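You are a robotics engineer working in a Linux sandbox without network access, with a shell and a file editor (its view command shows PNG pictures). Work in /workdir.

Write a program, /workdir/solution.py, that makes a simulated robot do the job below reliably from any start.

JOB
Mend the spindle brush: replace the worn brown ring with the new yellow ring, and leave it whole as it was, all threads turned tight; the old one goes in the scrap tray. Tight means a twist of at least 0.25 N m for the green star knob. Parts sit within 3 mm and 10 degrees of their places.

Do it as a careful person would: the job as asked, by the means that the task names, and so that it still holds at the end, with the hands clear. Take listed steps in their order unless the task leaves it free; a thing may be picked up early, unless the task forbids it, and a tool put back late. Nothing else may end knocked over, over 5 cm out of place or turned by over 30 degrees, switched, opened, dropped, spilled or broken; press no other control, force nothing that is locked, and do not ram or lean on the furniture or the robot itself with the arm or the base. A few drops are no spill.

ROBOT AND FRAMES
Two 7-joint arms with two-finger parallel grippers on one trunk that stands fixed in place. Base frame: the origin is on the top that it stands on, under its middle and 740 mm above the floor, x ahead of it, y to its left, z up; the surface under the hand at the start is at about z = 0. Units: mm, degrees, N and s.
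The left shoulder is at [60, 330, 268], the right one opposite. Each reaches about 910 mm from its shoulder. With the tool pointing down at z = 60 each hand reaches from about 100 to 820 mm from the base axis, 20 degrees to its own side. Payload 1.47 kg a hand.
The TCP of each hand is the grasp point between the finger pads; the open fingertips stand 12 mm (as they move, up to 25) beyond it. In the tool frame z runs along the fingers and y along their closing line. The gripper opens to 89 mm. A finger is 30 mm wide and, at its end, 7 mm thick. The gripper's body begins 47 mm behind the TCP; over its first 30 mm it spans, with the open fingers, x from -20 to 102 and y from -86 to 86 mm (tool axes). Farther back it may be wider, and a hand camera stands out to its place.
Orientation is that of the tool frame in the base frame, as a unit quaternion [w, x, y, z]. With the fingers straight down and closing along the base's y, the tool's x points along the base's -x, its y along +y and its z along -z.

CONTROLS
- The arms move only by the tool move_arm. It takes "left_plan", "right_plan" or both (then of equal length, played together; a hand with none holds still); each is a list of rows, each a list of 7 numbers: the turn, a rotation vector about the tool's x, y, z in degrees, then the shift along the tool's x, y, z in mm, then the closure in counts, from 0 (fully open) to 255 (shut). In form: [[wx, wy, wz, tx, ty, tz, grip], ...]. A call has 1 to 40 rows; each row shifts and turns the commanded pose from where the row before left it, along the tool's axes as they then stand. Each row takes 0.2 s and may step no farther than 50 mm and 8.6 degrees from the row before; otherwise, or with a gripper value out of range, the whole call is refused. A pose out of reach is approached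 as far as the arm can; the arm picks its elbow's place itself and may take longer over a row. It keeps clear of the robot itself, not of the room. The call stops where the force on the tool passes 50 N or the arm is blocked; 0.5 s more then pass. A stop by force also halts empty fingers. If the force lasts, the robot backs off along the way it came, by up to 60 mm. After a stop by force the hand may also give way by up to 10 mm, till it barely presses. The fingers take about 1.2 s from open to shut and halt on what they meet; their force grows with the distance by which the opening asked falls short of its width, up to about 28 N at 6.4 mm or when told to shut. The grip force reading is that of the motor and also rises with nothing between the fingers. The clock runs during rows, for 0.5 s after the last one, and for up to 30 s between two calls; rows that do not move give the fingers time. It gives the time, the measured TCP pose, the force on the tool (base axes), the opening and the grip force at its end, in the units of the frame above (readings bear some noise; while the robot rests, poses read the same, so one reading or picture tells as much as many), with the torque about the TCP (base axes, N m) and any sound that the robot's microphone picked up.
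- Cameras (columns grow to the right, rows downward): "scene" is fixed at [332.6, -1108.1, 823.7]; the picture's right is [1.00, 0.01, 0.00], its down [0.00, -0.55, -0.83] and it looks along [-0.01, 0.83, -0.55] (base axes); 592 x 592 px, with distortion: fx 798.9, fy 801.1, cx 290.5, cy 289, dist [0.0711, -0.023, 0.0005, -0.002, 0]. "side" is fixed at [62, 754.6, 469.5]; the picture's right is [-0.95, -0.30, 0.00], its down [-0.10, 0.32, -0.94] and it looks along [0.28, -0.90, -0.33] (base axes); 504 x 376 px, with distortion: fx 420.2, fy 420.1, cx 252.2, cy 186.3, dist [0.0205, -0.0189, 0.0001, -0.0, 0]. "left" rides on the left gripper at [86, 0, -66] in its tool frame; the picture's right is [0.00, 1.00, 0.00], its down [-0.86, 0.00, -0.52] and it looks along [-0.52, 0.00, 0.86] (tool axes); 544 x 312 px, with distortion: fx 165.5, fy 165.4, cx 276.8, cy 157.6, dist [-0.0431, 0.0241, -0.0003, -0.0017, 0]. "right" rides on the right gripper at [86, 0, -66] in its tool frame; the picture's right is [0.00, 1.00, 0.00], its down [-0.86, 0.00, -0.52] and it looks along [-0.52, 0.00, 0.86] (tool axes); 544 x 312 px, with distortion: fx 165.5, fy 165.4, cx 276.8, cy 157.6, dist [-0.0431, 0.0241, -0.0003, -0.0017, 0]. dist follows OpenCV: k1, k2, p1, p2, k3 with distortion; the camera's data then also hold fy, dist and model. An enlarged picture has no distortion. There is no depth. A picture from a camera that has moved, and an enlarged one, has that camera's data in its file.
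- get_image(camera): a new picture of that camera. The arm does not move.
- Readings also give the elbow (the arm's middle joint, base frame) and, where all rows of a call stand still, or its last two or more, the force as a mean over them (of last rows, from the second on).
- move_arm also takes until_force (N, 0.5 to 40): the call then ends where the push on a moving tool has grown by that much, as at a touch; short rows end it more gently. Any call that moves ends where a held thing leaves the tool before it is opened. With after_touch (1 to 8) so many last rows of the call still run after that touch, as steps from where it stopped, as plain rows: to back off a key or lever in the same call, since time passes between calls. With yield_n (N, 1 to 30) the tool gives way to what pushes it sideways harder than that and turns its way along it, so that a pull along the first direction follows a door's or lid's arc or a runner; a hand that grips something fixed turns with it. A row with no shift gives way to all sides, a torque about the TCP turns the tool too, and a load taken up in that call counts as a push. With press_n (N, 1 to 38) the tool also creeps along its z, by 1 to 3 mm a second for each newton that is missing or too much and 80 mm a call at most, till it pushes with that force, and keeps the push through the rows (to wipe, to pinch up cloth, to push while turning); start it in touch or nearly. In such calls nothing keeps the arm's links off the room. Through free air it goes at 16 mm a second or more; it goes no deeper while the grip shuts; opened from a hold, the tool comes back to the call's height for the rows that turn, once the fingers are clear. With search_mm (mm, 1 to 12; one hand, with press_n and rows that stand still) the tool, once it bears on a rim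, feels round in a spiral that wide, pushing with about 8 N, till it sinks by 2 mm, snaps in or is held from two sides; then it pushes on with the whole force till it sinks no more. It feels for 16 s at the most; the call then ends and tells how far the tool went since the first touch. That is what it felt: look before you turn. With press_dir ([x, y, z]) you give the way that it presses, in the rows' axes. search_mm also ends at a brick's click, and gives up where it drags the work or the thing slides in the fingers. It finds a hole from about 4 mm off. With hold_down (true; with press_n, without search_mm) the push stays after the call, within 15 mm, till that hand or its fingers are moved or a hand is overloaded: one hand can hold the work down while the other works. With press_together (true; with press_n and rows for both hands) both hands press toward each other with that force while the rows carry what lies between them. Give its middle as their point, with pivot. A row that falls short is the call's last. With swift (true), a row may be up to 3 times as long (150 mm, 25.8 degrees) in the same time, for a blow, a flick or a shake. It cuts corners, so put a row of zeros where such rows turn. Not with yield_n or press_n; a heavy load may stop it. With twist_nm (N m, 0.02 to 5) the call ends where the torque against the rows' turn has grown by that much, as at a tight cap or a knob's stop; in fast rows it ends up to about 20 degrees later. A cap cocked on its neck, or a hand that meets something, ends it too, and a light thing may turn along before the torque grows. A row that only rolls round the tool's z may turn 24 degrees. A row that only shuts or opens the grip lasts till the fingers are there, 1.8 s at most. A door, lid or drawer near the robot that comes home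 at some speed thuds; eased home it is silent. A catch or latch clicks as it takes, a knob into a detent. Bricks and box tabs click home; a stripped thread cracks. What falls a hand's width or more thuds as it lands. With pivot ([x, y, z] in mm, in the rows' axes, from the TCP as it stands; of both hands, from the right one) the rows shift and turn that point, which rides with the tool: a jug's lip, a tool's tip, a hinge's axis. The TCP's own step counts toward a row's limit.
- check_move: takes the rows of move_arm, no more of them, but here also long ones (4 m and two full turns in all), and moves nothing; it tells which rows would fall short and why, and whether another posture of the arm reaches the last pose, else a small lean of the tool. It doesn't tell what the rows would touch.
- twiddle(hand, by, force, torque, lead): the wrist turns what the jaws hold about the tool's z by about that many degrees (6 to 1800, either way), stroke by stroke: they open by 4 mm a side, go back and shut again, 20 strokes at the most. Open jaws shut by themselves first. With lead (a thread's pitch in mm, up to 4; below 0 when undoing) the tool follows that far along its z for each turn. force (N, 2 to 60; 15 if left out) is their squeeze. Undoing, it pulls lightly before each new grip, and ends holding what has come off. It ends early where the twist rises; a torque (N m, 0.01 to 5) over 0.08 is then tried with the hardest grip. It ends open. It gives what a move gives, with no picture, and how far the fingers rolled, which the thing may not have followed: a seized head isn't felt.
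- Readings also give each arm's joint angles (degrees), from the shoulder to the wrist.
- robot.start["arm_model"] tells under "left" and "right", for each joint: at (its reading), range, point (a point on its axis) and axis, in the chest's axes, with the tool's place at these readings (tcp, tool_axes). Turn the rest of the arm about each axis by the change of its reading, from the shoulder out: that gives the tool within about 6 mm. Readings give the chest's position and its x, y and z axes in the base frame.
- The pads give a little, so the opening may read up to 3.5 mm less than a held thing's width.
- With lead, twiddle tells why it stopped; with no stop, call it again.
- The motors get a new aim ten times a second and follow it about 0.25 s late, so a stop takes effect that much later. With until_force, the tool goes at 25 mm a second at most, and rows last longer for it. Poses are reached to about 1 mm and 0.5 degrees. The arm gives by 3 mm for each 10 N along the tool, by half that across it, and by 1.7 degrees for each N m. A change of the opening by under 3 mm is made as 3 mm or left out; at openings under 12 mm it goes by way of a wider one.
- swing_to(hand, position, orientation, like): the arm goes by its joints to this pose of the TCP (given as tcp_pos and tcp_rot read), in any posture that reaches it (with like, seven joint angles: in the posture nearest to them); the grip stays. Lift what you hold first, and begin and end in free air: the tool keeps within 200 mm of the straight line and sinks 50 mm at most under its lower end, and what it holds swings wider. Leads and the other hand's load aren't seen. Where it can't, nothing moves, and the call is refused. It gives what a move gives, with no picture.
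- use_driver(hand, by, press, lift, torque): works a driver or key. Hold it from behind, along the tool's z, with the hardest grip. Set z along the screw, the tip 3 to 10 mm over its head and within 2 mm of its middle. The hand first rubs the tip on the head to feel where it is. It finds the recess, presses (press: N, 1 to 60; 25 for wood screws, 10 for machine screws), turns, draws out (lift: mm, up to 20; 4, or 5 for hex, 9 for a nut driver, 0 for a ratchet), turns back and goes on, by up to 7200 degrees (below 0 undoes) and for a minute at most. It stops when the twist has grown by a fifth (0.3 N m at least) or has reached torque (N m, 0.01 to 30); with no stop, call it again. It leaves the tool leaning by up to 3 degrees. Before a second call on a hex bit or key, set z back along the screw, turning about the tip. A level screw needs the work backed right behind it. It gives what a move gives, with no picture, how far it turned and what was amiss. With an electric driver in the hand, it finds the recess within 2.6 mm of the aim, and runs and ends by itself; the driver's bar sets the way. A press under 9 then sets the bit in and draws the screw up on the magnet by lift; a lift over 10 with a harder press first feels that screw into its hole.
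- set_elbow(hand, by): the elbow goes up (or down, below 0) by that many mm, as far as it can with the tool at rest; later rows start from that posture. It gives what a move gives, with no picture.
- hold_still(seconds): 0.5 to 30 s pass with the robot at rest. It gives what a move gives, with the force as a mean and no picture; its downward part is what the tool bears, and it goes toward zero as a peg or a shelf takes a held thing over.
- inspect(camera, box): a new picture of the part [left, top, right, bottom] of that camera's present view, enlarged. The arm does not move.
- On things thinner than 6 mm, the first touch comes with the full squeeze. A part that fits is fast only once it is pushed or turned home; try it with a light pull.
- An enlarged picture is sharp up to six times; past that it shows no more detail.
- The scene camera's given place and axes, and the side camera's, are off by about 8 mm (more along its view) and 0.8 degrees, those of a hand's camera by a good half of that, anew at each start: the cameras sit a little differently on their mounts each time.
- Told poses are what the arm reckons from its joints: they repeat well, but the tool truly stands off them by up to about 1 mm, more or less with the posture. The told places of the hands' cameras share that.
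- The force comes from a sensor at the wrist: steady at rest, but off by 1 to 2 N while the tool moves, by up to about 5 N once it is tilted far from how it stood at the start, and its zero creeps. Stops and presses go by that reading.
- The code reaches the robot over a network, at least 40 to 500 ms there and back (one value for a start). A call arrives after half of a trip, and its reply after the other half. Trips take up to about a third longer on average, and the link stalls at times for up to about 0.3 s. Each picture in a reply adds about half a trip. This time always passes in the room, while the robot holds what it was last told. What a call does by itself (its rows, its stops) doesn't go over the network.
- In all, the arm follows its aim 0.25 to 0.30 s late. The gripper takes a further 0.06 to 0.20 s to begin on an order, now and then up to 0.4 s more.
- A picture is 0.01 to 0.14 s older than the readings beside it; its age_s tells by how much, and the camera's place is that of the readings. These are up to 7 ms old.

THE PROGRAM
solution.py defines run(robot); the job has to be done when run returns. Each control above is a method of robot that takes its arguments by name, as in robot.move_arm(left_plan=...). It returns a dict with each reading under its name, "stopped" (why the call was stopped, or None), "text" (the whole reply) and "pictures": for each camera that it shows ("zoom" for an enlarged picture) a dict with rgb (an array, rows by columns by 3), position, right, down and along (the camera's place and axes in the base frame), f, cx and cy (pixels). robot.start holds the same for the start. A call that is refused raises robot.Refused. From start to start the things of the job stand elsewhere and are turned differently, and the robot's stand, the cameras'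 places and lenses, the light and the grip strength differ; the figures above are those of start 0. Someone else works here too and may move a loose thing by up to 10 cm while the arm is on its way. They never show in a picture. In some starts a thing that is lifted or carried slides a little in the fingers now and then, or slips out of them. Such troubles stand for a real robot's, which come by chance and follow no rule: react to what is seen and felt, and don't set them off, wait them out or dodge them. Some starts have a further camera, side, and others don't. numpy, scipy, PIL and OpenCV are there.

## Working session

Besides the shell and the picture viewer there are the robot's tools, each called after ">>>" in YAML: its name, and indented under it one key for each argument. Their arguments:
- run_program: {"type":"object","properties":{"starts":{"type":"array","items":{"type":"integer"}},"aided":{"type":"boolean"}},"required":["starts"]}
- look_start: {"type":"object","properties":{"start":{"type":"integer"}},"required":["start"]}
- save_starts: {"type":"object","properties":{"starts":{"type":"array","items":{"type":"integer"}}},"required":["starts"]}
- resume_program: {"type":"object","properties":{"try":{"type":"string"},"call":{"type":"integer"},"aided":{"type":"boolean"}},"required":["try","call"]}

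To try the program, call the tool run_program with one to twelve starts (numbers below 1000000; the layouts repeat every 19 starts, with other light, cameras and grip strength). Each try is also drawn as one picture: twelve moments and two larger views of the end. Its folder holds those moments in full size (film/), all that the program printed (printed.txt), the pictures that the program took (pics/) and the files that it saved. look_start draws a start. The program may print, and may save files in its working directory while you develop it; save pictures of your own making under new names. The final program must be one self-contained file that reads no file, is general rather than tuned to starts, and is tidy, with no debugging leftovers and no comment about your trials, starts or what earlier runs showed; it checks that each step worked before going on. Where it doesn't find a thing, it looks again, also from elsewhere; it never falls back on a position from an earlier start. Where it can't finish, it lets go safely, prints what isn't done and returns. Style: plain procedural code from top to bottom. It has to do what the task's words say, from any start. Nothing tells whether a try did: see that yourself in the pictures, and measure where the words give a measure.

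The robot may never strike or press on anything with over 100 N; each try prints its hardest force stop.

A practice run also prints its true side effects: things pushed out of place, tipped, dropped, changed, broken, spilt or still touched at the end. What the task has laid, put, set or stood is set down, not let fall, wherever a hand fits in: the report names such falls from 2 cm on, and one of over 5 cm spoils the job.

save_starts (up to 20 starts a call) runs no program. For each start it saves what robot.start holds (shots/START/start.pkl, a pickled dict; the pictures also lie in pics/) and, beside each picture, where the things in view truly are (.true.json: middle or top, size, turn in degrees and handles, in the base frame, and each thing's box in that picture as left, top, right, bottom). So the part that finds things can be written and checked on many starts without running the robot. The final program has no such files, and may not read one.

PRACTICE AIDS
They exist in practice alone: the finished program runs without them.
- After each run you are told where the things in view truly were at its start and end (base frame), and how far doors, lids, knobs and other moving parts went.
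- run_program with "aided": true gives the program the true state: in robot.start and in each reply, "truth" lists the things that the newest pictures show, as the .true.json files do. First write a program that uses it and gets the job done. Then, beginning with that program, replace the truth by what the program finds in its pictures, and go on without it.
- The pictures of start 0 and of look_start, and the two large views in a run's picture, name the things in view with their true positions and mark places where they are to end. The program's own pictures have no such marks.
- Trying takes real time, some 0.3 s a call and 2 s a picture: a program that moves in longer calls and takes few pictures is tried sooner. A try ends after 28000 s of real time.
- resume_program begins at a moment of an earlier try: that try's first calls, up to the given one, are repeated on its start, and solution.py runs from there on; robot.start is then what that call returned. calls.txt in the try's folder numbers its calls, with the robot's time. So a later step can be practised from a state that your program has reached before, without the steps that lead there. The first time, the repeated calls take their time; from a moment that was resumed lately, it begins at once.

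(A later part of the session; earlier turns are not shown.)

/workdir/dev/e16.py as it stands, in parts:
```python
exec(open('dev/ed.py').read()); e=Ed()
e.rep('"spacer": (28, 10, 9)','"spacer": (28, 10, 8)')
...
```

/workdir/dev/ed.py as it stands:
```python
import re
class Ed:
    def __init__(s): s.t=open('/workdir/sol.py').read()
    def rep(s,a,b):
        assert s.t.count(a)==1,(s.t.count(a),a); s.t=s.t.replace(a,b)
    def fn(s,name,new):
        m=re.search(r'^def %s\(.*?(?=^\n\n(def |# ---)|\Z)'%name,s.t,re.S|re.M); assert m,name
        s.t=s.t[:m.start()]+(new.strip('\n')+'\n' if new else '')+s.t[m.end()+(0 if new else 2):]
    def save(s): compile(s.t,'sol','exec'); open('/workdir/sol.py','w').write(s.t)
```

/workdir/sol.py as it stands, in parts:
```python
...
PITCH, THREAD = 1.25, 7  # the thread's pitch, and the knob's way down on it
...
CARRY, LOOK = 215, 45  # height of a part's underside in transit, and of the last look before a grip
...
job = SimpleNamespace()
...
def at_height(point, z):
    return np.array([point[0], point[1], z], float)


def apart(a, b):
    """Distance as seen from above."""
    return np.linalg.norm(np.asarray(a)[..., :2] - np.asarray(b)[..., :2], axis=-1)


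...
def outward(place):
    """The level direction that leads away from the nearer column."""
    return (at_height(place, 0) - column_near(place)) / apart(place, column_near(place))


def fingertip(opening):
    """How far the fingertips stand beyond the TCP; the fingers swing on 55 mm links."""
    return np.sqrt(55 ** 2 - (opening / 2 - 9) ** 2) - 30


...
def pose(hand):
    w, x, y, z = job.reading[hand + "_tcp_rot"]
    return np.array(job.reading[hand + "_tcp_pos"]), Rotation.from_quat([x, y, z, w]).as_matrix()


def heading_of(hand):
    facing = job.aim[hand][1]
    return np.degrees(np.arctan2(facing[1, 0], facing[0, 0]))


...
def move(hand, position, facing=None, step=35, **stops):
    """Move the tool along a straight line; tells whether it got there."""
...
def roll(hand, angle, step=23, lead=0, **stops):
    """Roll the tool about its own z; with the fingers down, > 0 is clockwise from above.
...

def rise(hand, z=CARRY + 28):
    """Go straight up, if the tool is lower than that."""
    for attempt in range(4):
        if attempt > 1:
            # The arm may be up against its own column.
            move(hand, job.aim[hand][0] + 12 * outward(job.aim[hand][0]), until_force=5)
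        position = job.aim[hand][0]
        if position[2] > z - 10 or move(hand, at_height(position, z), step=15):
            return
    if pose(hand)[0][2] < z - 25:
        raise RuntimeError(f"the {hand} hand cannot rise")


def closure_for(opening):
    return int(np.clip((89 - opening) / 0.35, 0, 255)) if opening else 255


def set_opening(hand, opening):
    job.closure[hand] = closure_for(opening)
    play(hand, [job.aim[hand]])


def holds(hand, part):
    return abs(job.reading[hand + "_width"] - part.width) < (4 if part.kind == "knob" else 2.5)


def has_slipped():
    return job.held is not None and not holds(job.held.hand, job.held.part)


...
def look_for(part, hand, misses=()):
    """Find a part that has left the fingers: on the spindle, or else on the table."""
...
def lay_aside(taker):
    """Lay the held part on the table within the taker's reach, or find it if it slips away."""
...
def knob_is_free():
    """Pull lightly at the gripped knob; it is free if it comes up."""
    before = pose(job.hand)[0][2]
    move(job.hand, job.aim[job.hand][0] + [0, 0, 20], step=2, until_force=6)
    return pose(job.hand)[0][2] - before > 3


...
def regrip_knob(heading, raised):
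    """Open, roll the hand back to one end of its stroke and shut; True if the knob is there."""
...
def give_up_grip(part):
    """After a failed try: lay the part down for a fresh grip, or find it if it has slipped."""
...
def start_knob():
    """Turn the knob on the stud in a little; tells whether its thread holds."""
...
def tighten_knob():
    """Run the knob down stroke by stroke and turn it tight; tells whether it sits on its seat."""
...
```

```bash
cd /workdir && sed -n 1000,1460p sol.py
```

```text
def note_shaft(ring):
    """From a ring between the open fingers, refine the shaft's place and the turn of its square."""
    found = measure(close_up(job.hand, ring.place + [0, 0, ring.height], 70), ring, ring.place, 5)
    if found and ring.name not in job.shaft_views:
        job.shaft_views[ring.name] = found
        places, yaws = zip(*job.shaft_views.values())
        job.axis = at_height(np.mean(places, axis=0), 0)
        job.shaft_yaw = yaws[0] + np.mean(wrap(np.array(yaws) - yaws[0], 90))
    ring.yaw = job.shaft_yaw


def approach(part, grip):
    """Bring the open hand down to just above the part; False if the arm does not get there."""
    hand, heading, tilt = grip
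    if not reach(hand, grip_pose(part, at_height(part.place, CARRY), heading, tilt)):
        return False
    job.closure[hand] = closure_for(part.width + 20)
    z, step = (185, 8) if part.mounted else (LOOK - 2 * min(tilt, 0), 35)
    return move(hand, *grip_pose(part, at_height(part.place, z), heading, tilt), step=step)


def take(part, wanted):
    """Lift the part from wherever it is, with the grip that wanted(part) names if there is room."""
    misses = []
    for _ in range(20):
        if not part.mounted:
            grip = choose_grip(part, part.place, [wanted(part)] + all_grips())
        elif part.kind == "knob":
            grip = (job.hand, job.first_heading, 0)
        else:
            grip = (job.hand, job.heading, LEAN)
        if not grip:
            raise RuntimeError(f"there is no room to grip the {part.name}")
        hand, heading, tilt = grip
        planned = part.place
        if not approach(part, grip):
            job.blocked_grips.append((planned, grip))
            continue
        if not part.mounted:
            found = measure(close_up(hand, planned + [0, 0, part.height], 110), part, planned, 35)
            if not found:
                misses.append(planned)
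                look_for(part, hand, misses)
                continue
            part.place, part.yaw = found
            grip = choose_grip(part, part.place, [wanted(part), (hand, np.array([heading]), tilt)])
            if (not grip or grip[::2] != (hand, tilt) or abs(wrap(grip[1] - heading)) > 10
                    or apart(part.place, planned) > 15):
                continue
            heading = grip[1]
            move(hand, *grip_pose(part, at_height(part.place, 30), heading, tilt))
        if close_on(part, hand, heading, tilt):
            return
        look_for(part, hand)
    raise RuntimeError(f"the {part.name} cannot be picked up")


def carry_pose(underside, heading):
    """The tool's pose that puts the held part's underside at that point."""
    facing = attitude(heading, job.held.tilt)
    return underside - facing @ job.held.offset, facing


def carry(place, heading):
    """Carry the held part to a point; tells whether it got there, still in the fingers."""
    hand, part = job.held.hand, job.held.part
    if not reach(hand, carry_pose(at_height(place, CARRY), heading)):
        return False
    if holds(hand, part) and place[2] != CARRY:
        return move(hand, *carry_pose(place, heading), step=25) and holds(hand, part)
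    return holds(hand, part)


def release(place, heading, margin=20):
    held = job.held
    set_opening(held.hand, held.part.width + margin)
    held.part.place = place
    held.part.yaw = (held.yaw or 0) + heading - held.heading
    job.held = None
    rise(held.hand)


def set_down(place, heading, margin=20, slack=2):
    """Lower the held part till it rests at the place and let go; False if it does not get there."""
    hand, part = job.held.hand, job.held.part
    if not carry(at_height(place, 36), heading):
        return False
    left = lower(hand, *carry_pose(place + [0, 0, 8], heading), 4)
    if left < 2 and holds(hand, part):
        left = lower(hand, *carry_pose(place - [0, 0, 8], heading), 4, step=2) - 16
    if left > slack or not holds(hand, part):
        return False
    release(place, heading, margin)
    return True


def lay_aside(taker):
    """Lay the held part on the table within the taker's reach, or find it if it slips away."""
    hand, part = job.held.hand, job.held.part
    # A part that touches down early at a second place, too, has tilted in the fingers.
    for slack in (2, 16, 16, 16):
        place, heading = free_place(part, hand, [job.held.tilt], taker)
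        if set_down(place, heading, slack=slack):
            return
        if not holds(hand, part):
            look_for(part, hand)
            return
        job.blocked_grips.append((place, (hand, heading, job.held.tilt)))
    raise RuntimeError(f"the {part.name} cannot be laid down")


# ---------------------------------------------------------------- the steps of the job

def knob_is_free():
    """Pull lightly at the gripped knob; it is free if it comes up."""
    before = pose(job.hand)[0][2]
    move(job.hand, job.aim[job.hand][0] + [0, 0, 20], step=2, until_force=6)
    return pose(job.hand)[0][2] - before > 3


def knob_pose(heading, raised=0):
    """The tool's pose for the knob on the spindle, raised that far from its seat."""
    return grip_pose(job.knob, at_height(job.knob_axis, job.knob.seat + raised), heading, 0)


def regrip_knob(heading, raised):
    """Open, roll the hand back to one end of its stroke and shut; True if the knob is there."""
    hand, middle = job.hand, job.first_heading + job.stroke / 2
    set_opening(hand, 58)
    roll(hand, wrap(heading_of(hand) - middle) + middle - heading)
    move(hand, *knob_pose(heading, raised))
    set_opening(hand, 0)
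    return holds(hand, job.knob)


def sight_knob():
    """Where the knob appears to be, seen at a slant from the pose that grips it on its seat."""
    hand, knob, heading = job.hand, job.knob, job.first_heading + job.stroke
    set_opening(hand, 70)
    above = reach(hand, knob_pose(heading, CARRY - knob.seat))
    if not above or lower(hand, *knob_pose(heading), 8) > 4:
        raise RuntimeError("the fingers do not get down to the knob")
    seat = at_height(job.knob_axis, knob.seat)
    seen = measure(close_up(hand, seat + [0, 0, knob.height], 80), knob, seat, 10)
    if not seen:
        raise RuntimeError("the knob is not to be seen between the fingers")
    return seen[0]


def unscrew_knob(turns):
    """Undo the knob, which holds for that many turns at least, and lay it on the table."""
    hand, knob = job.hand, job.knob
    for turned in range(0, 14 * 360, job.stroke):
        if not regrip_knob(job.first_heading, np.clip(PITCH * turned / 360 - 1, 0, THREAD)):
            look_for(knob, hand)
            return
        roll(hand, -job.stroke, lead=PITCH)
        if turned + job.stroke > turns * 360 and knob_is_free():
            break
    else:
        raise RuntimeError("the knob does not come off")
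    job.held = SimpleNamespace(part=knob, hand=hand, heading=heading_of(hand), tilt=0, yaw=0,
                               offset=np.array([0, 0, fingertip(knob.width) + 3]))
    knob.place, knob.mounted = None, False
    give_up_grip(knob)


def take_off(part):
    """Take the part off the spindle and lay it on the table."""
    for _ in range(5):
        if not part.mounted:
            return
        take(part, grips_for_mounting)
        lay_aside(job.hand)
    raise RuntimeError(f"the {part.name} stays on the spindle")


def look_at_tray(hand, heading):
    """Bring the tray's place up to date, looking past what the hand holds."""
    tray = job.tray
    before = tray.place
    for back in (100, 50, 0):
        view = carry_pose(at_height(before, CARRY) - back * direction(heading), heading)
        if (back == 0 or ease(hand, [view], 55)[0] > 5) and reach(hand, view):
            break
    places, scores = likeness(wide_picture(hand), tray, before, 160)
    if scores.max() > 0.6:
        tray.place = places[scores > scores.max() - 0.03].mean(0)
    elif not search(tray, hand):
        raise RuntimeError("the scrap tray is lost")


def lies_in_tray(ring, hand):
    """Look down from where the hand is whether the ring lies within the tray."""
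    picture = wide_picture(hand)
    places, scores = likeness(picture, job.tray, ring.place, 45)
    return scores.max() > 0.4 and likeness(picture, ring, ring.place, 25)[1].max() > 0.4


def scrap(ring):
    """Put the worn ring into the tray, by way of the table if only the other arm reaches it."""
    for _ in range(8):
        floor = at_height(job.tray.place, TRAY_FLOOR)
        grip = choose_grip(ring, floor, all_grips())
        if not grip:
            raise RuntimeError("neither arm reaches into the scrap tray")
        if not job.held:
            take(ring, lambda part: (grip[0], HEADINGS, grip[2]))
        hand = job.held.hand
        direct = choose_grip(ring, floor, [(hand, HEADINGS, job.held.tilt)])
        if not direct:
            lay_aside(grip[0])
            continue
        look_at_tray(hand, direct[1])
        if apart(job.tray.place, floor) < 25:
            if set_down(at_height(job.tray.place, TRAY_FLOOR), direct[1], margin=14):
                if lies_in_tray(ring, hand):
                    return
            elif holds(hand, ring):
                lay_aside(hand)
        if has_slipped():
            look_for(ring, hand)
    raise RuntimeError("the brown ring does not get into the scrap tray")


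def check_seat_in_hand(heading):
    """Measure how the held part sits in the fingers; False if it has slid too far to be used."""
    held = job.held
    position, facing = pose(held.hand)
    expected = position + facing @ held.offset
    picture = close_up(held.hand, expected + [0, 0, held.part.height], 70)
    place, yaw, score = fit_edges(picture, held.part.kind, expected, 6)
    if score < 0.25 or apart(place, expected) > 3.5:
        return False
    held.offset = facing.T @ (place - position)
    if held.part.kind in RINGS:
        held.yaw, held.heading = yaw, heading
    return True


def slide_on(attempt):
    """Thread the held part onto the spindle, down to its seat; tells whether it got there."""
    held = job.held
    hand, part, heading = held.hand, held.part, job.heading
    if not carry(at_height(job.axis, CARRY) - 50 * direction(heading), heading):
        return False
    if not check_seat_in_hand(heading):
        return False
    if part.kind in RINGS:
        turn = wrap(job.shaft_yaw - held.yaw, 90)
        if abs(turn) > 12:
            return False
        heading += turn + (0, 0, 3, -3)[attempt % 4]
    if not all(move(hand, *carry_pose(at_height(job.axis, z), heading)) for z in (200, 180)):
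        return False
    left = lower(hand, *carry_pose(at_height(job.axis, part.seat + 5), heading), 8)
    if left < 3 and holds(hand, part):
        lower(hand, *carry_pose(at_height(job.axis, part.seat - 6), heading), 5, step=2)
    if left >= 3 or not holds(hand, part):
        return False
    release(at_height(job.axis, part.seat), heading)
    part.mounted = True
    return True


def fetch_for_mounting(part):
    """Get the part into the working hand with a grip that suits the spindle."""
    for _ in range(5):
        take(part, grips_for_mounting)
        hand, headings, tilt = grips_for_mounting(part)
        if (job.held.hand, job.held.tilt) == (hand, tilt):
            if abs(wrap(headings - job.held.heading)).min() < 10:
                return
        lay_aside(job.hand)
    raise RuntimeError(f"the {part.name} cannot be gripped as the spindle needs it")


def give_up_grip(part):
    """After a failed try: lay the part down for a fresh grip, or find it if it has slipped."""
    rise(job.hand)
    if holds(job.hand, part):
        lay_aside(job.hand)
    else:
        look_for(part, job.hand)


def put_on(part):
    for attempt in range(8):
        fetch_for_mounting(part)
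        if slide_on(attempt):
            return
        give_up_grip(part)
    raise RuntimeError(f"the {part.name} does not go onto the spindle")


def turn_over(knob):
    """Turn the held knob over on the table, by taking it and laying it down at right angles."""
    hand, steep, back = job.hand, 62, -28
    rise(hand)
    place, heading = free_place(knob, hand, [0, steep, back], hand)
    laid = set_down(place, heading)
    for _ in range(2):
        laid = laid and approach(knob, (hand, heading, steep))
        laid = laid and close_on(knob, hand, heading, steep)
        if laid:
            job.held.offset += attitude(heading, steep).T @ [0, 0, knob.height / 2]
            job.held.offset -= attitude(heading, back).T @ [0, 0, knob.width / 2]
            job.held.tilt = back
            laid = set_down(place, heading, margin=30)
    if not laid:
        job.blocked_grips.append((place, (hand, heading, steep)))
        if job.held and holds(hand, knob):
            lay_aside(hand)
        look_for(knob, hand)


def set_knob_on_stud():
    """Lower the held knob onto the stud; returns how far above its seat it comes to rest."""
    hand, knob, heading = job.hand, job.knob, job.first_heading + job.stroke
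    if not carry(at_height(job.knob_sight, CARRY), heading) or not check_seat_in_hand(heading):
        return np.inf
    if not move(hand, *carry_pose(at_height(job.knob_sight, STUD_TOP + 8), heading)):
        return np.inf
    left = lower(hand, *carry_pose(at_height(job.knob_sight, knob.seat), heading), 4, step=1.5)
    return left if holds(hand, knob) else np.inf


def start_knob():
    """Turn the knob on the stud in a little; tells whether its thread holds."""
    hand, heading = job.hand, job.first_heading + job.stroke
    for turned in range(0, 540, job.stroke):
        if turned and not regrip_knob(heading, THREAD):
            return False
        move(hand, at_height(job.aim[hand][0], pose(hand)[0][2] - 1))
        if not roll(hand, job.stroke, step=15, lead=PITCH, twist_nm=0.2):
            return False
    return not knob_is_free()


def tighten_knob():
    """Run the knob down stroke by stroke and turn it tight; tells whether it sits on its seat."""
    hand, heading = job.hand, job.first_heading + job.stroke
    job.held = None
    for turned in range(540, 12 * 360, job.stroke):
        if not regrip_knob(heading, max(0, THREAD - PITCH * turned / 360)):
            return False
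        slack = job.reading[hand + "_moment"][2]
        if roll(hand, job.stroke, step=8, lead=PITCH, twist_nm=0.2):
            continue
        for _ in range(20):
            roll(hand, 1.5)
            if job.reading[hand + "_moment"][2] - slack > TIGHT:
                if command("hold_still", seconds=0.5)[hand + "_moment"][2] - slack > TIGHT:
                    return apart(sight_knob(), job.knob_sight) < 2
    raise RuntimeError("the knob does not get tight")


def screw_on_knob():
    for _ in range(8):
        fetch_for_mounting(job.knob)
        height = set_knob_on_stud()
        if height < THREAD / 2:
            # Only upside down does it slide past the thread.
            turn_over(job.knob)
        elif height > THREAD + 3 or not start_knob():
            give_up_grip(job.knob)
        elif tighten_knob():
            job.knob.mounted = True
            return
        else:
            unscrew_knob(0)
    raise RuntimeError("the knob's thread does not take")


def new_thing(name, kind, seat=None):
    return SimpleNamespace(name=name, kind=kind, seat=seat, width=SIZES[kind][0],
                           height=SIZES[kind][1], place=None, yaw=None, mounted=False,
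                           colour="pale" if kind in ("white", "flange") else kind)


def prepare():
    """Find the things, choose the working hand and measure where the spindle stands."""
    pictures = survey()
    choose_rest()
    find_loose_things(pictures)
    choose_stance(SIDE)
    calibrate(OTHER[job.hand])
    calibrate(job.hand)
    # With the cameras' mounts known, the same pictures give better places.
    find_loose_things(pictures)
    choose_stance([job.hand])
    for part in job.stack:
        part.place, part.mounted = at_height(job.axis, part.seat), True
    job.knob_axis = job.axis
    job.knob_sight = sight_knob()


def begin(robot):
    """Set up what is known before the first look."""
    vars(job).update(robot=robot, reading=robot.start, axis=None, shaft_yaw=0, shaft_views={},
                     held=None, rest_poses={}, rest_angles={}, table_colour={},
                     blocked_grips=[], room=np.zeros(GRID.shape[:2]) - 100, mount={},
                     closure=dict.fromkeys(SIDE, 0), resting=dict.fromkeys(SIDE, False),
                     mount_error={hand: np.zeros(6) for hand in SIDE})
    job.aim = {hand: pose(hand) for hand in SIDE}
    for hand, (position, facing) in job.aim.items():
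        data = robot.start["pictures"][hand]
        job.mount[hand] = (facing.T @ (data["position"] - position), facing.T @ camera_axes(data))
    job.stack = [new_thing(*entry) for entry in STACK]
    job.knob, job.brown = job.stack[0], job.stack[-1]
    job.yellow = new_thing("yellow ring", "yellow", job.brown.seat)
    job.tray = new_thing("scrap tray", "tray")
    job.things = [*job.stack, job.yellow, job.tray]


def let_go():
    """Lay down whatever is still held, as far as that can be done, and draw both hands clear."""
    with suppress(RuntimeError, job.robot.Refused):
        if job.held:
            rise(job.held.hand)
            lay_aside(job.held.hand)
    for hand in SIDE:
        with suppress(RuntimeError, job.robot.Refused):
            if job.held and job.held.hand == hand and holds(hand, job.held.part):
                lower(hand, at_height(pose(hand)[0], 10), None, 4)
            set_opening(hand, 80)
            rise(hand)


def run(robot):
    begin(robot)
    undone = ["the brown ring is not in the scrap tray", "the yellow ring is not on the spindle",
              "the brush is not whole", "the knob is not tight"]
    try:
        prepare()
        unscrew_knob(5)
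        for part in job.stack[:-1]:
            take_off(part)
        scrap(job.brown)
        undone.pop(0)
        put_on(job.yellow)
        undone.pop(0)
        for part in reversed(job.stack[1:-1]):
            put_on(part)
        screw_on_knob()
        undone.clear()
        rest(job.hand)
    except (RuntimeError, robot.Refused) as trouble:
        print(f"Stopped: {trouble}.")
        let_go()
    if undone:
        print("Not done: " + "; ".join(undone) + ".")
    else:
        print("The brush is mended and the worn ring is in the scrap tray.")
```

```bash
cd /workdir && ls runs | tail -14; cat dev/hooks.py; cat dev/t_slip.py; cat dev/last.sh; cat dev/sum.sh
```

```text
038_start8
039_start11
040_start12
040_start13
040_start14
040_start15
040_start16
040_start17
040_start18
040_start2
040_start5
040_start7
040_start8
040_start9


# ======================= development hooks (not part of the program)
import time as _time, functools as _ft, traceback as _tb
np.set_printoptions(precision=1, suppress=True, linewidth=250)
_log = open('log.txt', 'w'); _depth = [0]; _truth = {}
def _w(*a):
    print('%6.1f %s' % (job.reading['clock'] if hasattr(job,'reading') else 0, ' ' * _depth[0]), *a, file=_log, flush=True)
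def _s(v):
    if isinstance(v, SimpleNamespace): return getattr(v, 'name', 'pic')
    if isinstance(v, np.ndarray): return str(np.round(v, 1)) if v.size < 9 and v.ndim<2 else '_'
    if isinstance(v, (tuple, list)): return '(' + ','.join(_s(x) for x in v[:4]) + ')'
    if isinstance(v, (float, np.floating)): return '%.2f' % v
    return '' if callable(v) else str(v)
def _wrap(name, enter=True, extra=None):
    f = globals()[name]
    @_ft.wraps(f)
    def g(*a, **k):
        if enter: _w('>', name, *map(_s, a))
        _depth[0] += 1
        try: r = f(*a, **k)
        except Exception as e:
            _w('!', name, repr(e)); raise
        finally: _depth[0] -= 1
        if r is not None or extra or not enter: _w('<', name, *([] if enter else map(_s, a)), '=', _s(r), extra(a, r) if extra else '')
        return r
    globals()[name] = g
_command = command; _n = [0]
def command(name, **k):
    try: r = _command(name, **k); _n[0] += 1
    except job.robot.Refused as e:
        _w('REFUSED', _n[0], name, str(e)[:200]); raise
    if 'truth' in r and r.get('pictures'): _truth['t'] = r['truth']
    h = k.get('hand') or k.get('camera') or ('left' if 'left_plan' in k else 'right')
    if name in ('move_arm', 'swing_to'):
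        _w('.', _n[0], name[:2], h[0], np.array(r[h + '_tcp_pos']), 'F', np.array(r[h + '_force']), 'Mz', r[h + '_moment'][2], 'w', r[h + '_width'], 'J', *np.round(r[h + '_joint angles']).astype(int), (r['stopped'] or '')[:110], *[l for l in r['text'].split('\n') if 'sound' in l or 'heard' in l])
    else: _w('.', _n[0], name)
    return r
def _vs(kind, place):
    key = {'knob': 'knob', 'flange': 'flange', 'spacer': 'spacer'}.get(kind, kind)
    c = [t for t in _truth.get('t', []) if key in t['name'] and 'centre' in t]
    if not c: return ''
    t = min(c, key=lambda t: np.linalg.norm(np.array(t['centre']) - place - [0, 0, SIZES[kind][1] / 2]))
    return 'ERR %s yaw %s tilt %s' % (place + [0, 0, SIZES[kind][1] / 2] - t['centre'], t['yaw'], t.get('tilt'))
for _f in 'survey take lay_aside scrap put_on slide_on start_knob tighten_knob unscrew_knob search look_for on_spindle look_at_tray set_down give_up_grip rest'.split(): _wrap(_f)
for _f in 'choose_grip free_place lower check_seat_in_hand knob_is_free measure'.split(): _wrap(_f, False)
_wrap('spot', False, lambda a, r: _s(a[1].place))
_wrap('likeness', False, lambda a, r: '%.2f %s' % (r[1].max(), r[0][r[1].argmax()]))
_wrap('fit_edges', False, lambda a, r: _vs(a[1], r[0]))
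_wrap('calibrate', True, lambda a, r: '%s %s' % (job.mount_error[a[0]], job.axis))
_wrap('solve_mount', False)
_wrap('note_shaft', False, lambda a, r: '%s %.1f' % (job.axis, job.shaft_yaw))
_wrap('choose_stance', False, lambda a, r: (job.hand, job.heading, job.first_heading, job.stroke))
import pickle as _pk, base64 as _b64, zlib as _z
def _checkpoint(name):
    f = globals()[name]
    def g(*a):
        state = {k: v for k, v in vars(job).items() if k not in ('robot', 'reading')}
        _pk.dump((state, a), open('state_%03d_%s.pkl' % (_n[0], name), 'wb'))
        return f(*a)
    globals()[name] = g
for _f in 'unscrew_knob take_off scrap put_on screw_on_knob start_knob tighten_knob'.split(): _checkpoint(_f)
def _restore(robot, blob):
    state, a = _pk.loads(_z.decompress(_b64.b64decode(blob)))
    vars(job).update(state, robot=robot, reading=robot.start)
    for h in SIDE:
        robot.start.setdefault('pictures', {}).setdefault(h, dict(rgb=np.zeros((312, 544, 3), 'uint8'), position=[0, 0, 0], right=[1, 0, 0], down=[0, 1, 0], along=[0, 0, 1], f=165.5, cx=276.8, cy=157.6, fy=165.4, dist=[-0.0431, 0.0241, -0.0003, -0.0017, 0]))
    return a
_wrap('sight_knob', False); _wrap('lies_in_tray', False); _wrap('let_go')
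_travel = travel
def travel(hand, goal):
    r = _travel(hand, goal)
    if not r: _w('! travel', hand, goal[0])
    return r
_run = run
def run(robot):
    try: _run(robot)
    except Exception: _w(_tb.format_exc()); raise
    _w('END')
_wrap('patch_below', False, lambda a, r: str([(t['name'][:7], t['centre'], t['yaw'], t.get('tilt')) for t in job.reading.get('truth', []) if 'centre' in t and a[0].kind in t['name'] and t['centre'][2] < 40])); _wrap('lay_flat'); _wrap('push_over'); _wrap('turn_over'); _wrap('set_knob_on_stud', False)
_restore0 = _restore
def _restore(robot, blob):
    a = _restore0(robot, blob)
    for t in job.things: t.colour = "pale" if t.kind in ("white", "flange") else t.kind
    job.aim = {h: pose(h) for h in SIDE}
    return a
def _stand_up(part, place=None):
    """test aid: put a part on its edge"""
    hand = job.hand
    take(part, lambda p: (hand, HEADINGS, 0)); hand = job.held.hand
    pl, h = free_place(part, hand, [job.held.tilt, 62, -28], hand)
    set_down(pl, h); approach(part, (hand, h, 62)); close_on(part, hand, h, 62)
    job.held.offset += attitude(h, 62).T @ [0, 0, part.height / 2]
    job.held.offset -= attitude(h, -28).T @ [0, 0, part.width / 2]
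    job.held.tilt = -28
    set_down(pl, h, margin=30)
    return hand

# test aid: emulate slips at random moments of a hold
_rng = np.random.default_rng()
_command2 = command
_P = 0.09
def command(name, **k):
    held = getattr(job, 'held', None)
    if not held or job.closure[held.hand] != 255 or not holds(held.hand, held.part) or name not in ('move_arm', 'swing_to') or 'twist_nm' in k:
        return _command2(name, **k)
    hand = held.hand; key = hand + '_plan'
    if (name == 'move_arm' and (key not in k or np.abs(np.array(k[key])[:, 3:6]).sum() < 3)) or (name == 'swing_to' and k['hand'] != hand) or _rng.random() > (0.01 if name == "swing_to" else 0.2 if apart(pose(hand)[0], job.axis) < 15 else 0.05):
        return _command2(name, **k)
    if name == 'move_arm':
        k[key] = k[key][:_rng.integers(1, len(k[key]) + 1)]
        r = _command2(name, **k)
    else:
        now = np.array(job.reading[hand + '_joint angles']); mid = now + _rng.uniform(0.1, 1) * (np.array(k['like']) - now)
        tcp, facing = forward(hand, mid[None])[:2]; x, y, z, w = Rotation.from_matrix(facing[0]).as_quat().tolist()
        r = _command2(name, hand=hand, position=tcp[0].tolist(), orientation=[w, x, y, z], like=mid.tolist())
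    _w('#### SLIP', held.part.name, pose(hand)[0])
    _command2('move_arm', **{key: [[0] * 6 + [closure_for(held.part.width + 8)]] * 2})
    r = dict(_command2('move_arm', **{key: [[0] * 6 + [255]]}))
    r['stopped'] = 'emulated slip'
    return r
# log after the last emulated slip
f=$1/log.txt; n=$(grep -n '#### SLIP' $f | tail -${3:-1} | head -1 | cut -d: -f1); tail -n +$((n-2)) $f | grep -v "likeness\|> rest\|< measure\|inspect\|get_image" | sed 's/  */ /g; s/ Mz [-0-9.]*//; s/ J [-0-9 ]*/ /; s/stopped in row/st/; s/(.* hand): the//' | cut -c1-${W:-150} | head -${2:-40}
# summary of notable events in run folders
for d in "$@"; do echo "== $d $(cat $d/printed.txt | tr '\n' ' ')"; grep "False\|! \|> look_for\|> search\|on_spindle\|give_up\|Error\|N$\|sound\|heard\|force on the tool pass\|blocked\|> slide_on [1-9]\|> let_go" $d/log.txt | grep -v "knob_is_free\|give_up_grip knob" | cut -c1-150 | sed 's/  */ /g' | head -${N:-14}; done
```

```bash
cd /workdir && sh dev/last.sh runs/040_start13 60; echo ------; sh dev/last.sh runs/040_start14 60
```

```text
 260.3 . 124 mo l [285.6 252.2 188.8] F [ 0.5 -0.5 -0.2] w 38.0 st 1  force on the tool changed by as much as was asked; the commanded pose now li
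 261.4 . 125 mo l [285.5 252.3 188.8] F [ 17. -7.5 -30.6] w 38.0 
 261.4 #### SLIP knob [285.5 252.3 188.8]
 263.5 . 126 mo l [285.5 252.2 188.8] F [ 0. -0.6 0.2] w 48.0 
 265.7 . 127 mo l [285.5 252.3 188.8] F [-0.2 -0.4 0.2] w 38.0 
 266.9 . 128 mo l [285.5 252.3 188.8] F [-0.1 -0.6 0.1] w 38.0 st 2  force on the tool changed by as much as was asked; the commanded pose now li
 266.9 < lower left [285.5 252.3 10. ] None 4 = 178.80 
 268.6 . 129 mo l [285.2 252.5 188.6] F [-0.3 -0.4 -0.1] w 80.0 
 270.2 . 130 mo l [285.6 252.2 243.6] F [ 0.2 -0.3 0.2] w 80.0 
 271.5 . 131 mo r [ 359.8 -330. 469.6] F [-0.3 0.1 -0.3] w 80.3 
 271.5 END
------
 347.8 . 193 mo l [221.6 179.9 193.2] F [0.2 0.1 0.6] w 38.0 
 348.7 . 194 mo l [221.5 180. 193.3] F [ 11.3 -10.2 -26.1] w 38.0 
 348.7 #### SLIP knob [221.5 180. 193.3]
 350.5 . 195 mo l [221.6 179.9 193.2] F [ 0. 0.1 -0.3] w 48.4 
 352.0 . 196 mo l [221.6 179.9 193.3] F [0.1 0.4 0.2] w 38.0 
 353.2 . 197 mo l [221.7 179.9 193.3] F [0.1 0.5 0.7] w 38.0 st 1  force on the tool changed by as much as was asked; the commanded pose now li
 354.5 . 198 mo l [220.6 180. 195.9] F [ 0.1 0.1 -0.5] w 38.0 st 3  force on the tool passed its limit at 50 N (the readings are from after the 
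 354.5 ! take RuntimeError('the left hand cannot rise')
 354.5 > let_go
 355.8 . 199 mo l [219.9 180.4 197.7] F [-0.4 -0.1 -0.6] w 38.0 st 3  force on the tool passed its limit at 50 N (the readings are from after the 
 357.1 . 200 mo l [220.3 180.6 235.9] F [0.2 0.1 0.1] w 0.0 st 4  held thing left the tool; the commanded pose is now the measured one
 359.0 . 201 mo l [220.3 180.3 235.6] F [ 0. 0. -0.1] w 60.4 
 360.3 . 202 mo l [229. 172. 235.4] F [0.1 0.2 0.1] w 60.4 
 360.3 > lay_aside left
 360.3 < choose_grip knob [328. 112. 0.] ((left,_,0)) = (left,-180,0) 
 360.3 < free_place knob left (0) left = ([328. 112. 0.],-180) 
 360.3 > set_down [328. 112. 0.] -180
 360.3 ! travel left [327.8 112. 242.1]
 360.3 < set_down = False 
 360.3 > look_for knob left
 361.4 . 203 mo l [228.9 172.1 235.4] F [0. 0.2 0. ] w 60.4 
 361.4 > on_spindle knob
 363.1 . 204 sw l [225.2 182.1 242.3] F [ 0.7 0.4 -0.1] w 60.4 
 364.4 . 205 mo l [225.1 182.2 242.1] F [ 0.7 0.5 -0.1] w 80.4 
 364.4 < fit_edges pic knob [223. 180.3 154. ] 2.40 = ([223.9 180.3 154. ],0,0.70) ERR [ 0.9 0.3 -7. ] yaw -75.0 tilt 0
 364.4 < fit_edges pic knob [223. 180.3 162. ] 2.40 = ([223. 180. 162.],0,0.79) ERR [-0. -0. 1.] yaw -75.0 tilt 0
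 364.4 < on_spindle = True 
 366.0 . 207 mo l [225.1 182.2 242.1] F [ 0.5 0.4 -0.1] w 80.4 
 368.0 . 208 mo r [ 349.5 -252.6 469.9] F [ 0. 0. -0.4] w 80.4 
 368.0 END
```

```bash
cd /workdir && for s in 13 14; do grep -v "likeness\|> rest\|< measure\|inspect\|get_image" runs/040_start$s/log.txt | sed 's/  */ /g; s/ J [-0-9 ]*/ /; s/stopped in row/st/; s/(.* hand): the//' | cut -c1-170 | awk '/#### SLIP knob/{c++} c>=1' | head -50; echo ------; done
```

```text
 199.8 #### SLIP knob [285.5 251.8 219.4]
 201.5 . 88 mo l [285.3 251.9 219.5] F [-0.6 -0.4 -0.4] Mz 0.0 w 48.4 
 203.4 . 89 mo l [285.4 251.9 219.5] F [-0.7 -0.3 -0.4] Mz 0.0 w 0.0 
 205.4 . 90 mo l [285.4 251.8 219.4] F [-0.5 -0.5 -0.2] Mz 0.0 w 60.8 
 206.8 . 91 mo l [285.1 252. 243.3] F [-0.3 0.1 0. ] Mz 0.0 w 60.8 
 206.8 > look_for knob left
 207.8 . 92 mo l [285.1 252. 243. ] F [-0.4 0.1 -0.1] Mz 0.0 w 60.8 
 207.8 > on_spindle knob
 214.9 . 93 sw l [287.8 253.8 242.5] F [ 0. -0.4 0. ] Mz -0.03 w 60.8 
 216.4 . 94 mo l [287.6 253.7 242.3] F [-0.2 -0.2 -0.3] Mz -0.01 w 79.6 
 216.4 < fit_edges pic knob [285.6 251.8 154. ] 2.40 = ([286.2 252.9 154. ],0,0.69) ERR [ 1.2 0.9 -7. ] yaw -105.0 tilt 0
 216.4 < fit_edges pic knob [285.6 251.8 162. ] 2.40 = ([285.6 251.7 162. ],0,0.79) ERR [ 0.6 -0.3 1. ] yaw -105.0 tilt 0
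 216.4 < on_spindle = True 
 216.4 > take knob 
 218.8 . 96 sw l [285.9 251.6 241.9] F [-0.3 -0.2 -0.1] Mz 0.01 w 79.6 
 220.5 . 97 mo l [285.4 252.2 211.5] F [ 0.1 -0.7 -0.3] Mz 0.01 w 60.8 
 222.4 . 98 mo l [285.6 252.3 188.5] F [-0.4 -0.4 0.3] Mz 0.01 w 60.8 
 222.4 < lower left [285.6 251.8 188.9] _ 8 = -0.39 
 224.1 . 99 mo l [285.7 252.6 188.9] F [-0.4 0.5 1. ] Mz 0.01 w 41.2 
 225.6 . 100 mo l [281.1 252.3 196.1] F [-0.9 0.2 -0.5] Mz 0.0 w 38.0 st 4  force on the tool passed its limit at 50 N (the readings are from after the 
 227.0 . 101 mo l [280.3 252.3 197.8] F [ 0.1 -0.2 -0.6] Mz 0.0 w 38.0 st 3  force on the tool passed its limit at 50 N (the readings are from after the 
 228.3 . 102 mo l [280.4 252.3 197.8] F [-0.2 -0.2 0.1] Mz 0.0 w 38.0 st 1  force on the tool changed by as much as was asked; the commanded pose now li
 229.9 . 103 mo l [280.5 251.9 238.2] F [-0.2 -0.3 -0.1] Mz 0.0 w 0.0 st 4  held thing left the tool; the commanded pose is now the measured one
 231.8 . 104 mo l [280.6 251.8 238. ] F [ 0. -0.7 -0.2] Mz 0.0 w 60.5 
 233.1 . 105 mo l [292. 248. 237.9] F [-0.4 -0.3 0.2] Mz 0.0 w 60.5 
 233.1 > look_for knob left
 234.2 . 106 mo l [291.9 248. 237.8] F [-0.2 -0.5 0.3] Mz 0.0 w 60.5 
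 234.2 > on_spindle knob
 235.9 . 107 sw l [287.7 254.1 242.3] F [ 0. -0.3 -0.2] Mz -0.02 w 60.5 
 237.6 . 108 mo l [287.6 254.1 242.1] F [-0.2 -0.4 -0.1] Mz -0.01 w 80.3 
 237.6 < fit_edges pic knob [285.6 251.8 154. ] 2.40 = ([286.2 252.9 154. ],0,0.70) ERR [ 1.2 0.9 -7. ] yaw -121.0 tilt 0
 237.6 < fit_edges pic knob [285.6 251.8 162. ] 2.40 = ([285.7 251.6 162. ],0,0.79) ERR [ 0.7 -0.4 1. ] yaw -121.0 tilt 0
 237.6 < on_spindle = True 
 240.1 . 110 sw l [286. 251.8 241.6] F [-0.2 -0.3 -0.3] Mz 0.01 w 80.3 
 241.7 . 111 mo l [285.7 252.1 212.1] F [-0.3 -0.4 -0.1] Mz 0.0 w 60.5 
 243.6 . 112 mo l [285.9 251.9 188.9] F [-0.2 -0.4 0. ] Mz 0.0 w 60.5 
 243.6 < lower left [285.6 251.8 188.9] _ 8 = 0.01 
 245.5 . 113 mo l [285.7 252.2 188.6] F [-0.6 1. 0.6] Mz 0.0 w 38.0 
 246.9 . 114 mo l [285.7 252.3 188.7] F [ 0.4 -0.3 0.1] Mz 0.03 w 38.0 st 3  force on the tool passed its limit at 66 N (the readings are from after the 
 248.3 . 115 mo l [285.6 252.3 188.7] F [ 1. -0.7 -0.5] Mz 0.03 w 38.0 st 3  force on the tool passed its limit at 68 N (the readings are from after the 
 249.6 . 116 mo l [285.7 252.3 188.7] F [ 0.5 -0.7 -0.1] Mz 0.01 w 38.0 st 1  force on the tool changed by as much as was asked; the commanded pose now li
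 251.0 . 117 mo l [285.6 252.3 188.7] F [ 0.1 -0.7 -0.2] Mz 0.02 w 38.0 st 3  force on the tool passed its limit at 55 N (the readings are from after the 
 252.3 . 118 mo l [285.7 252.3 188.6] F [ 0.1 -0.6 0.3] Mz 0.02 w 38.0 st 1  force on the tool changed by as much as was asked; the commanded pose now li
 253.7 . 119 mo l [285.5 252.3 188.7] F [-7.8 0.8 4.5] Mz -0.01 w 38.0 st 3  force on the tool passed its limit at 78 N (the readings are from after the 
 253.7 ! take RuntimeError('the left hand cannot rise')
 253.7 > let_go
 255.1 . 120 mo l [285.5 252.3 188.8] F [-6. 0.7 1.3] Mz -0.01 w 38.0 st 3  force on the tool passed its limit at 71 N (the readings are from after the 
 256.5 . 121 mo l [285.5 252.3 188.8] F [ 0.9 -1.4 0.2] Mz 0.02 w 38.0 st 3  force on the tool passed its limit at 74 N (the readings are from after the 
 257.7 . 122 mo l [285.6 252.3 188.8] F [ 0.4 -0.8 0. ] Mz 0.03 w 38.0 st 1  force on the tool changed by as much as was asked; the commanded pose now li
 259.1 . 123 mo l [285.5 252.3 188.9] F [ 0.7 -0.9 -0.2] Mz 0.0 w 38.0 st 3  force on the tool passed its limit at 69 N (the readings are from after the 
------
 188.1 #### SLIP knob [222.8 180.5 231. ]
 189.6 . 88 mo l [222.9 180.4 231.1] F [-0.1 -0.1 -0.1] Mz -0.01 w 47.6 
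 191.4 . 89 mo l [222.9 180.4 231.1] F [ 0.2 -0.1 0. ] Mz 0.0 w 0.0 
 193.3 . 90 mo l [222.9 180.4 231. ] F [-0.1 0. 0. ] Mz 0.0 w 60.8 
 194.3 . 91 mo l [222.6 180.4 243.3] F [ 0.1 -0.2 -0.1] Mz 0.0 w 60.8 
 194.3 > look_for knob left
 195.2 . 92 mo l [222.6 180.3 243.1] F [-0.2 -0.3 0.2] Mz 0.0 w 60.8 
 195.2 > on_spindle knob
 202.2 . 93 sw l [225.3 182.3 241.7] F [ 0.6 0.2 -0.1] Mz -0.01 w 60.8 
 203.9 . 94 mo l [225.2 182.3 241.6] F [ 0.6 0.4 -0.1] Mz 0.0 w 79.6 
 203.9 < fit_edges pic knob [223. 180.3 154. ] 2.40 = ([223.8 180.5 154. ],0,0.70) ERR [ 0.8 0.5 -7. ] yaw -56.0 tilt 0
 203.9 < fit_edges pic knob [223. 180.3 162. ] 2.40 = ([223. 179.9 162. ],0,0.79) ERR [-0. -0.1 1. ] yaw -56.0 tilt 0
 203.9 < on_spindle = True 
 203.9 > take knob 
 206.2 . 96 sw l [223.1 180.8 241.2] F [ 0. -0.1 0.1] Mz 0.0 w 79.6 
 207.7 . 97 mo l [223.2 180.5 212.6] F [ 0. -0.1 0.2] Mz 0.0 w 60.8 
 209.4 . 98 mo l [223.3 180.5 189.1] F [ 0.1 -0.3 0.2] Mz 0.0 w 60.8 
 209.4 < lower left [223. 180.3 188.9] _ 8 = 0.21 
 211.5 . 99 mo l [223. 179.8 189.4] F [-1.7 -4.1 0. ] Mz 0.02 w 42.0 
 213.0 . 100 mo l [220.5 180.6 194.4] F [ -0.3 -8.3 -15.2] Mz 0.01 w 38.4 
 213.0 #### SLIP knob [220.5 180.6 194.4]
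 214.9 . 101 mo l [220.5 180.5 194.3] F [ 0.1 -0.3 -0.1] Mz 0.0 w 48.4 
 217.0 . 102 mo l [220.5 180.5 194.4] F [ 0.2 -0.1 0.4] Mz 0.01 w 38.4 
 218.3 . 103 mo l [222.6 180.9 239.1] F [-0.1 -0.1 -0.1] Mz 0.0 w 21.2 st 4  held thing left the tool; the commanded pose is now the measured one
 220.3 . 104 mo l [222.8 180.8 239.2] F [0.1 0. 0. ] Mz 0.0 w 60.4 
 221.5 . 105 mo l [231.5 172.7 238.9] F [ 0. -0.3 -0.2] Mz 0.01 w 60.4 
 221.5 > look_for knob left
 222.4 . 106 mo l [231.4 172.9 238.7] F [-0.1 -0.2 0.1] Mz 0.0 w 60.4 
 222.4 > on_spindle knob
 224.1 . 107 sw l [225.1 181.9 242. ] F [ 0.6 0.1 -0.2] Mz -0.02 w 60.4 
 225.4 . 108 mo l [225.2 181.9 242. ] F [ 0.5 0.1 -0.1] Mz -0.03 w 80.4 
 225.4 < fit_edges pic knob [223. 180.3 154. ] 2.40 = ([224. 180.3 154. ],0,0.69) ERR [ 1. 0.3 -7. ] yaw -75.0 tilt 0
 225.4 < fit_edges pic knob [223. 180.3 162. ] 2.40 = ([223. 180.1 162. ],0,0.79) ERR [-0. 0.1 1. ] yaw -75.0 tilt 0
 225.4 < on_spindle = True 
 227.8 . 110 sw l [223.4 180.7 241.9] F [ 0.1 -0.1 -0.2] Mz 0.0 w 80.4 
 229.3 . 111 mo l [223.4 180.4 212. ] F [ 0. -0.3 -0.2] Mz 0.01 w 60.4 
 231.1 . 112 mo l [223.2 180.3 189.4] F [ 0.6 -0.3 0.2] Mz 0.0 w 60.4 
 231.1 < lower left [223. 180.3 188.9] _ 8 = 0.51 
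 232.7 . 113 mo l [222.9 179.8 189.4] F [-1.8 -3.6 -0.1] Mz 0.0 w 38.0 
 234.0 . 114 mo l [221.1 180.2 192.8] F [ 1. -1.5 -0.6] Mz -0.01 w 38.0 st 3  force on the tool passed its limit at 50 N (the readings are from after the 
 235.3 . 115 mo l [220.5 180.4 194.2] F [ 0.2 0.1 -1. ] Mz 0.02 w 38.0 st 3  force on the tool passed its limit at 50 N (the readings are from after the 
 236.5 . 116 mo l [220.5 180.4 194.2] F [ 0. -0.2 0.2] Mz 0.01 w 38.0 st 1  force on the tool changed by as much as was asked; the commanded pose now li
 237.7 . 117 mo l [219.8 180.6 195.5] F [ 0.7 -0.6 -1.5] Mz -0.01 w 38.0 st 3  force on the tool passed its limit at 50 N (the readings are from after the 
 238.9 . 118 mo l [219.8 180.5 195.5] F [-0.1 0.4 0.2] Mz 0.01 w 38.0 st 1  force on the tool changed by as much as was asked; the commanded pose now li
 240.2 . 119 mo l [220.6 179.6 238. ] F [ 0.2 0.2 -0.1] Mz -0.01 w 0.0 st 4  held thing left the tool; the commanded pose is now the measured one
 242.2 . 120 mo l [220.7 179.5 237.8] F [ 0. -0.1 -0.2] Mz -0.01 w 60.4 
 242.2 > look_for knob left
 243.3 . 121 mo l [220.7 179.5 237.8] F [0.2 0. 0.1] Mz -0.01 w 60.4 
 243.3 > on_spindle knob
 245.0 . 122 sw l [225.1 182.1 241.9] F [ 0.4 0.6 -0.2] Mz 0.02 w 60.4 
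------
```

```bash
cd /workdir && sh dev/last.sh runs/040_start5 24; ls runs/040_start5 runs/040_start5/pics | head -40; grep -n "choose_stance\|calibrate" runs/040_start5/log.txt | head
```

```text
 800.3 < check_seat_in_hand 480 = True 
 801.5 . 419 mo l [223.4 180.2 223.5] F [ 0.6 0. -0.5] w 40.3 
 801.5 #### SLIP knob [223.4 180.2 223.5]
 802.9 . 420 mo l [223.3 180.3 223.4] F [ 0.6 -0.2 -0.3] w 48.3 
 804.6 . 421 mo l [223.3 180.3 223.4] F [ 0.5 -0.1 -0.3] w 0.0 
 806.5 . 422 mo l [223.3 180.3 223.3] F [ 0.5 0. -0.3] w 60.8 
 806.5 < set_knob_on_stud = inf 
 806.5 > give_up_grip knob
 807.5 . 423 mo l [223.2 180.3 242.5] F [ 0.5 0.1 -0.5] w 60.8 
 807.5 > look_for knob left
 808.4 . 424 mo l [223.2 180.3 242.3] F [ 0.5 0. -0.4] w 60.8 
 808.4 > on_spindle knob
 815.3 . 425 sw l [225.9 181. 242. ] F [0.5 0.4 0.5] w 60.8 
 816.5 . 426 mo l [225.9 180.9 241.9] F [0.3 0.8 0.4] w 80.8 
 816.5 < fit_edges pic knob [223.4 180. 154. ] 2.40 = ([220.8 179.8 154. ],0,0.41) ERR [-10.2 3.8 -9. ] yaw -118.0 tilt 130
 816.5 < fit_edges pic knob [223.4 180. 169. ] 2.40 = ([226.1 176.7 169. ],0,0.42) ERR [-4.9 0.7 6. ] yaw -118.0 tilt 130
 816.5 < on_spindle = False 
 816.5 > lay_flat knob [223.2 180.3 242.3] ()
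 818.3 . 428 sw l [251.8 208.4 245. ] F [ 0.2 -0.1 0.3] w 80.8 
 819.4 . 429 mo l [251.9 208.5 245.2] F [0.5 0. 0.1] w 88.8 
 819.4 < patch_below knob [223.2 180.3 242.3] () = None []
 819.4 < lay_flat = False 
 819.4 > search knob left ()
 819.4 < spot pic knob () = False None
runs/040_start5:
calls.txt
film
film.png
log.txt
pics
printed.txt
solution.py
state_048_unscrew_knob.pkl
state_093_take_off.pkl
state_105_take_off.pkl
state_118_take_off.pkl
state_143_take_off.pkl
state_156_take_off.pkl
state_168_scrap.pkl
state_184_put_on.pkl
state_209_put_on.pkl
state_225_put_on.pkl
state_241_put_on.pkl
state_290_put_on.pkl
state_306_put_on.pkl
state_322_screw_on_knob.pkl

runs/040_start5/pics:
000_left.json
000_left.png
000_right.json
000_right.png
000_scene.json
000_scene.png
000_side.json
000_side.png
007_left.json
007_left.png
008_right.json
008_right.png
015_zoom.json
015_zoom.png
020_zoom.json
020_zoom.png
15:  12.7  < choose_stance {'left': 1, 'right': -1} = None ('left', np.int64(-150), np.int64(165), np.int64(315))
16:  12.7  > calibrate right
89:  44.7  < calibrate = None [ 0.2 -1.7  5.8  0.   0.3 -0.6] [223.7 180.4   0. ]
90:  44.7  > calibrate left
159:  81.9  < calibrate = None [ 0.3 -1.  -0.4 -0.2 -0.3 -0.2] [223.6 180.1   0. ]
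164:  81.9  < choose_stance (left) = None ('left', np.int64(-150), np.int64(165), np.int64(315))
```

```bash
cd /workdir && cp sol.py dev/sol_run040.py && cat > /tmp/e1.py <<'EOF'
exec(open('dev/ed.py').read()); e=Ed()
e.fn('rise', '''def rise(hand, z=CARRY + 28):
    """Go straight up, if the tool is lower than that."""
    for attempt in range(4):
        position = job.aim[hand][0]
        if position[2] > z - 10 or move(hand, at_height(position, z), step=15):
            return
        position = job.aim[hand][0]
        if job.held and apart(position, job.axis) < 30 and position[2] < 200:
            # What sticks on the spindle is let go of rather than forced.
            set_opening(hand, job.held.part.width + 20)
        elif attempt:
            # The arm may be up against its own column.
            move(hand, position + 12 * outward(position), until_force=5)
    if pose(hand)[0][2] < z - 25:
        raise RuntimeError(f"the {hand} hand cannot rise")
''')
e.rep('''        return False
    if part.mounted and part.kind == "white":
''', '''        return False
    if part.mounted and part.kind == "knob":
        # Fingers that shut on the star may turn it into its thread.
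        return undo_knob(0)
    if part.mounted and part.kind == "white":
''')
e.fn('unscrew_knob', '''def undo_knob(turns):
    """Undo the knob, which holds for that many turns at least; True if the hand lifts it off."""
    hand, knob = job.hand, job.knob
    job.held = None
    for turned in range(0, 14 * 360, job.stroke):
        raised = np.clip(THREAD - 1 - PITCH * (turns - turned / 360), 0, THREAD)
        if not regrip_knob(job.first_heading, raised):
            return False
        roll(hand, -job.stroke, lead=PITCH)
        if turned + job.stroke > turns * 360 and knob_is_free():
            break
    else:
        raise RuntimeError("the knob does not come off")
    job.held = SimpleNamespace(part=knob, hand=hand, heading=heading_of(hand), tilt=0, yaw=0,
                               offset=np.array([0, 0, fingertip(knob.width) + 3]))
    knob.place, knob.mounted = None, False
    rise(hand)
    return holds(hand, knob)


def unscrew_knob(turns):
    """Undo the knob and lay it on the table."""
    if undo_knob(turns):
        lay_aside(job.hand)
    else:
        look_for(job.knob, job.hand)
''')
e.rep('''    """Turn the knob on the stud in a little; tells whether its thread holds."""''',
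      '''    """Turn the knob on the stud in a little; tells whether it turned easily."""''')
e.rep('''            return False
    return not knob_is_free()
''', '''            return False
    return True
''')
e.rep('''        elif height > THREAD + 3 or not start_knob():
            give_up_grip(job.knob)
        elif tighten_knob():
''', '''        elif height > THREAD + 3:
            give_up_grip(job.knob)
        elif not start_knob():
            unscrew_knob(0)
        elif knob_is_free():
            give_up_grip(job.knob)
        elif tighten_knob():
''')
e.rep('''        if has_slipped():
            look_for(ring, hand)
    raise RuntimeError("the brown''', '''        if has_slipped():
            look_for(ring, hand)
            if apart(ring.place, job.tray.place) < 45:
                return
    raise RuntimeError("the brown''')
e.save()
EOF
python3 /tmp/e1.py && diff dev/sol_run040.py sol.py | head -120; awk 'length>100' sol.py
```

```text
336,338d335
<         if attempt > 1:
<             # The arm may be up against its own column.
<             move(hand, job.aim[hand][0] + 12 * outward(job.aim[hand][0]), until_force=5)
341a339,345
>         position = job.aim[hand][0]
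>         if job.held and apart(position, job.axis) < 30 and position[2] < 200:
>             # What sticks on the spindle is let go of rather than forced.
>             set_opening(hand, job.held.part.width + 20)
>         elif attempt:
>             # The arm may be up against its own column.
>             move(hand, position + 12 * outward(position), until_force=5)
988a993,995
>     if part.mounted and part.kind == "knob":
>         # Fingers that shut on the star may turn it into its thread.
>         return undo_knob(0)
1150,1151c1157,1158
< def unscrew_knob(turns):
<     """Undo the knob, which holds for that many turns at least, and lay it on the table."""
---
> def undo_knob(turns):
>     """Undo the knob, which holds for that many turns at least; True if the hand lifts it off."""
1152a1160
>     job.held = None
1154,1156c1162,1164
<         if not regrip_knob(job.first_heading, np.clip(PITCH * turned / 360 - 1, 0, THREAD)):
<             look_for(knob, hand)
<             return
---
>         raised = np.clip(THREAD - 1 - PITCH * (turns - turned / 360), 0, THREAD)
>         if not regrip_knob(job.first_heading, raised):
>             return False
1165c1173,1182
<     give_up_grip(knob)
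---
>     rise(hand)
>     return holds(hand, knob)
> 
> 
> def unscrew_knob(turns):
>     """Undo the knob and lay it on the table."""
>     if undo_knob(turns):
>         lay_aside(job.hand)
>     else:
>         look_for(job.knob, job.hand)
1222a1240,1241
>             if apart(ring.place, job.tray.place) < 45:
>                 return
1329c1348
<     """Turn the knob on the stud in a little; tells whether its thread holds."""
---
>     """Turn the knob on the stud in a little; tells whether it turned easily."""
1337c1356
<     return not knob_is_free()
---
>     return True
1365c1384,1388
<         elif height > THREAD + 3 or not start_knob():
---
>         elif height > THREAD + 3:
>             give_up_grip(job.knob)
>         elif not start_knob():
>             unscrew_knob(0)
>         elif knob_is_free():
```

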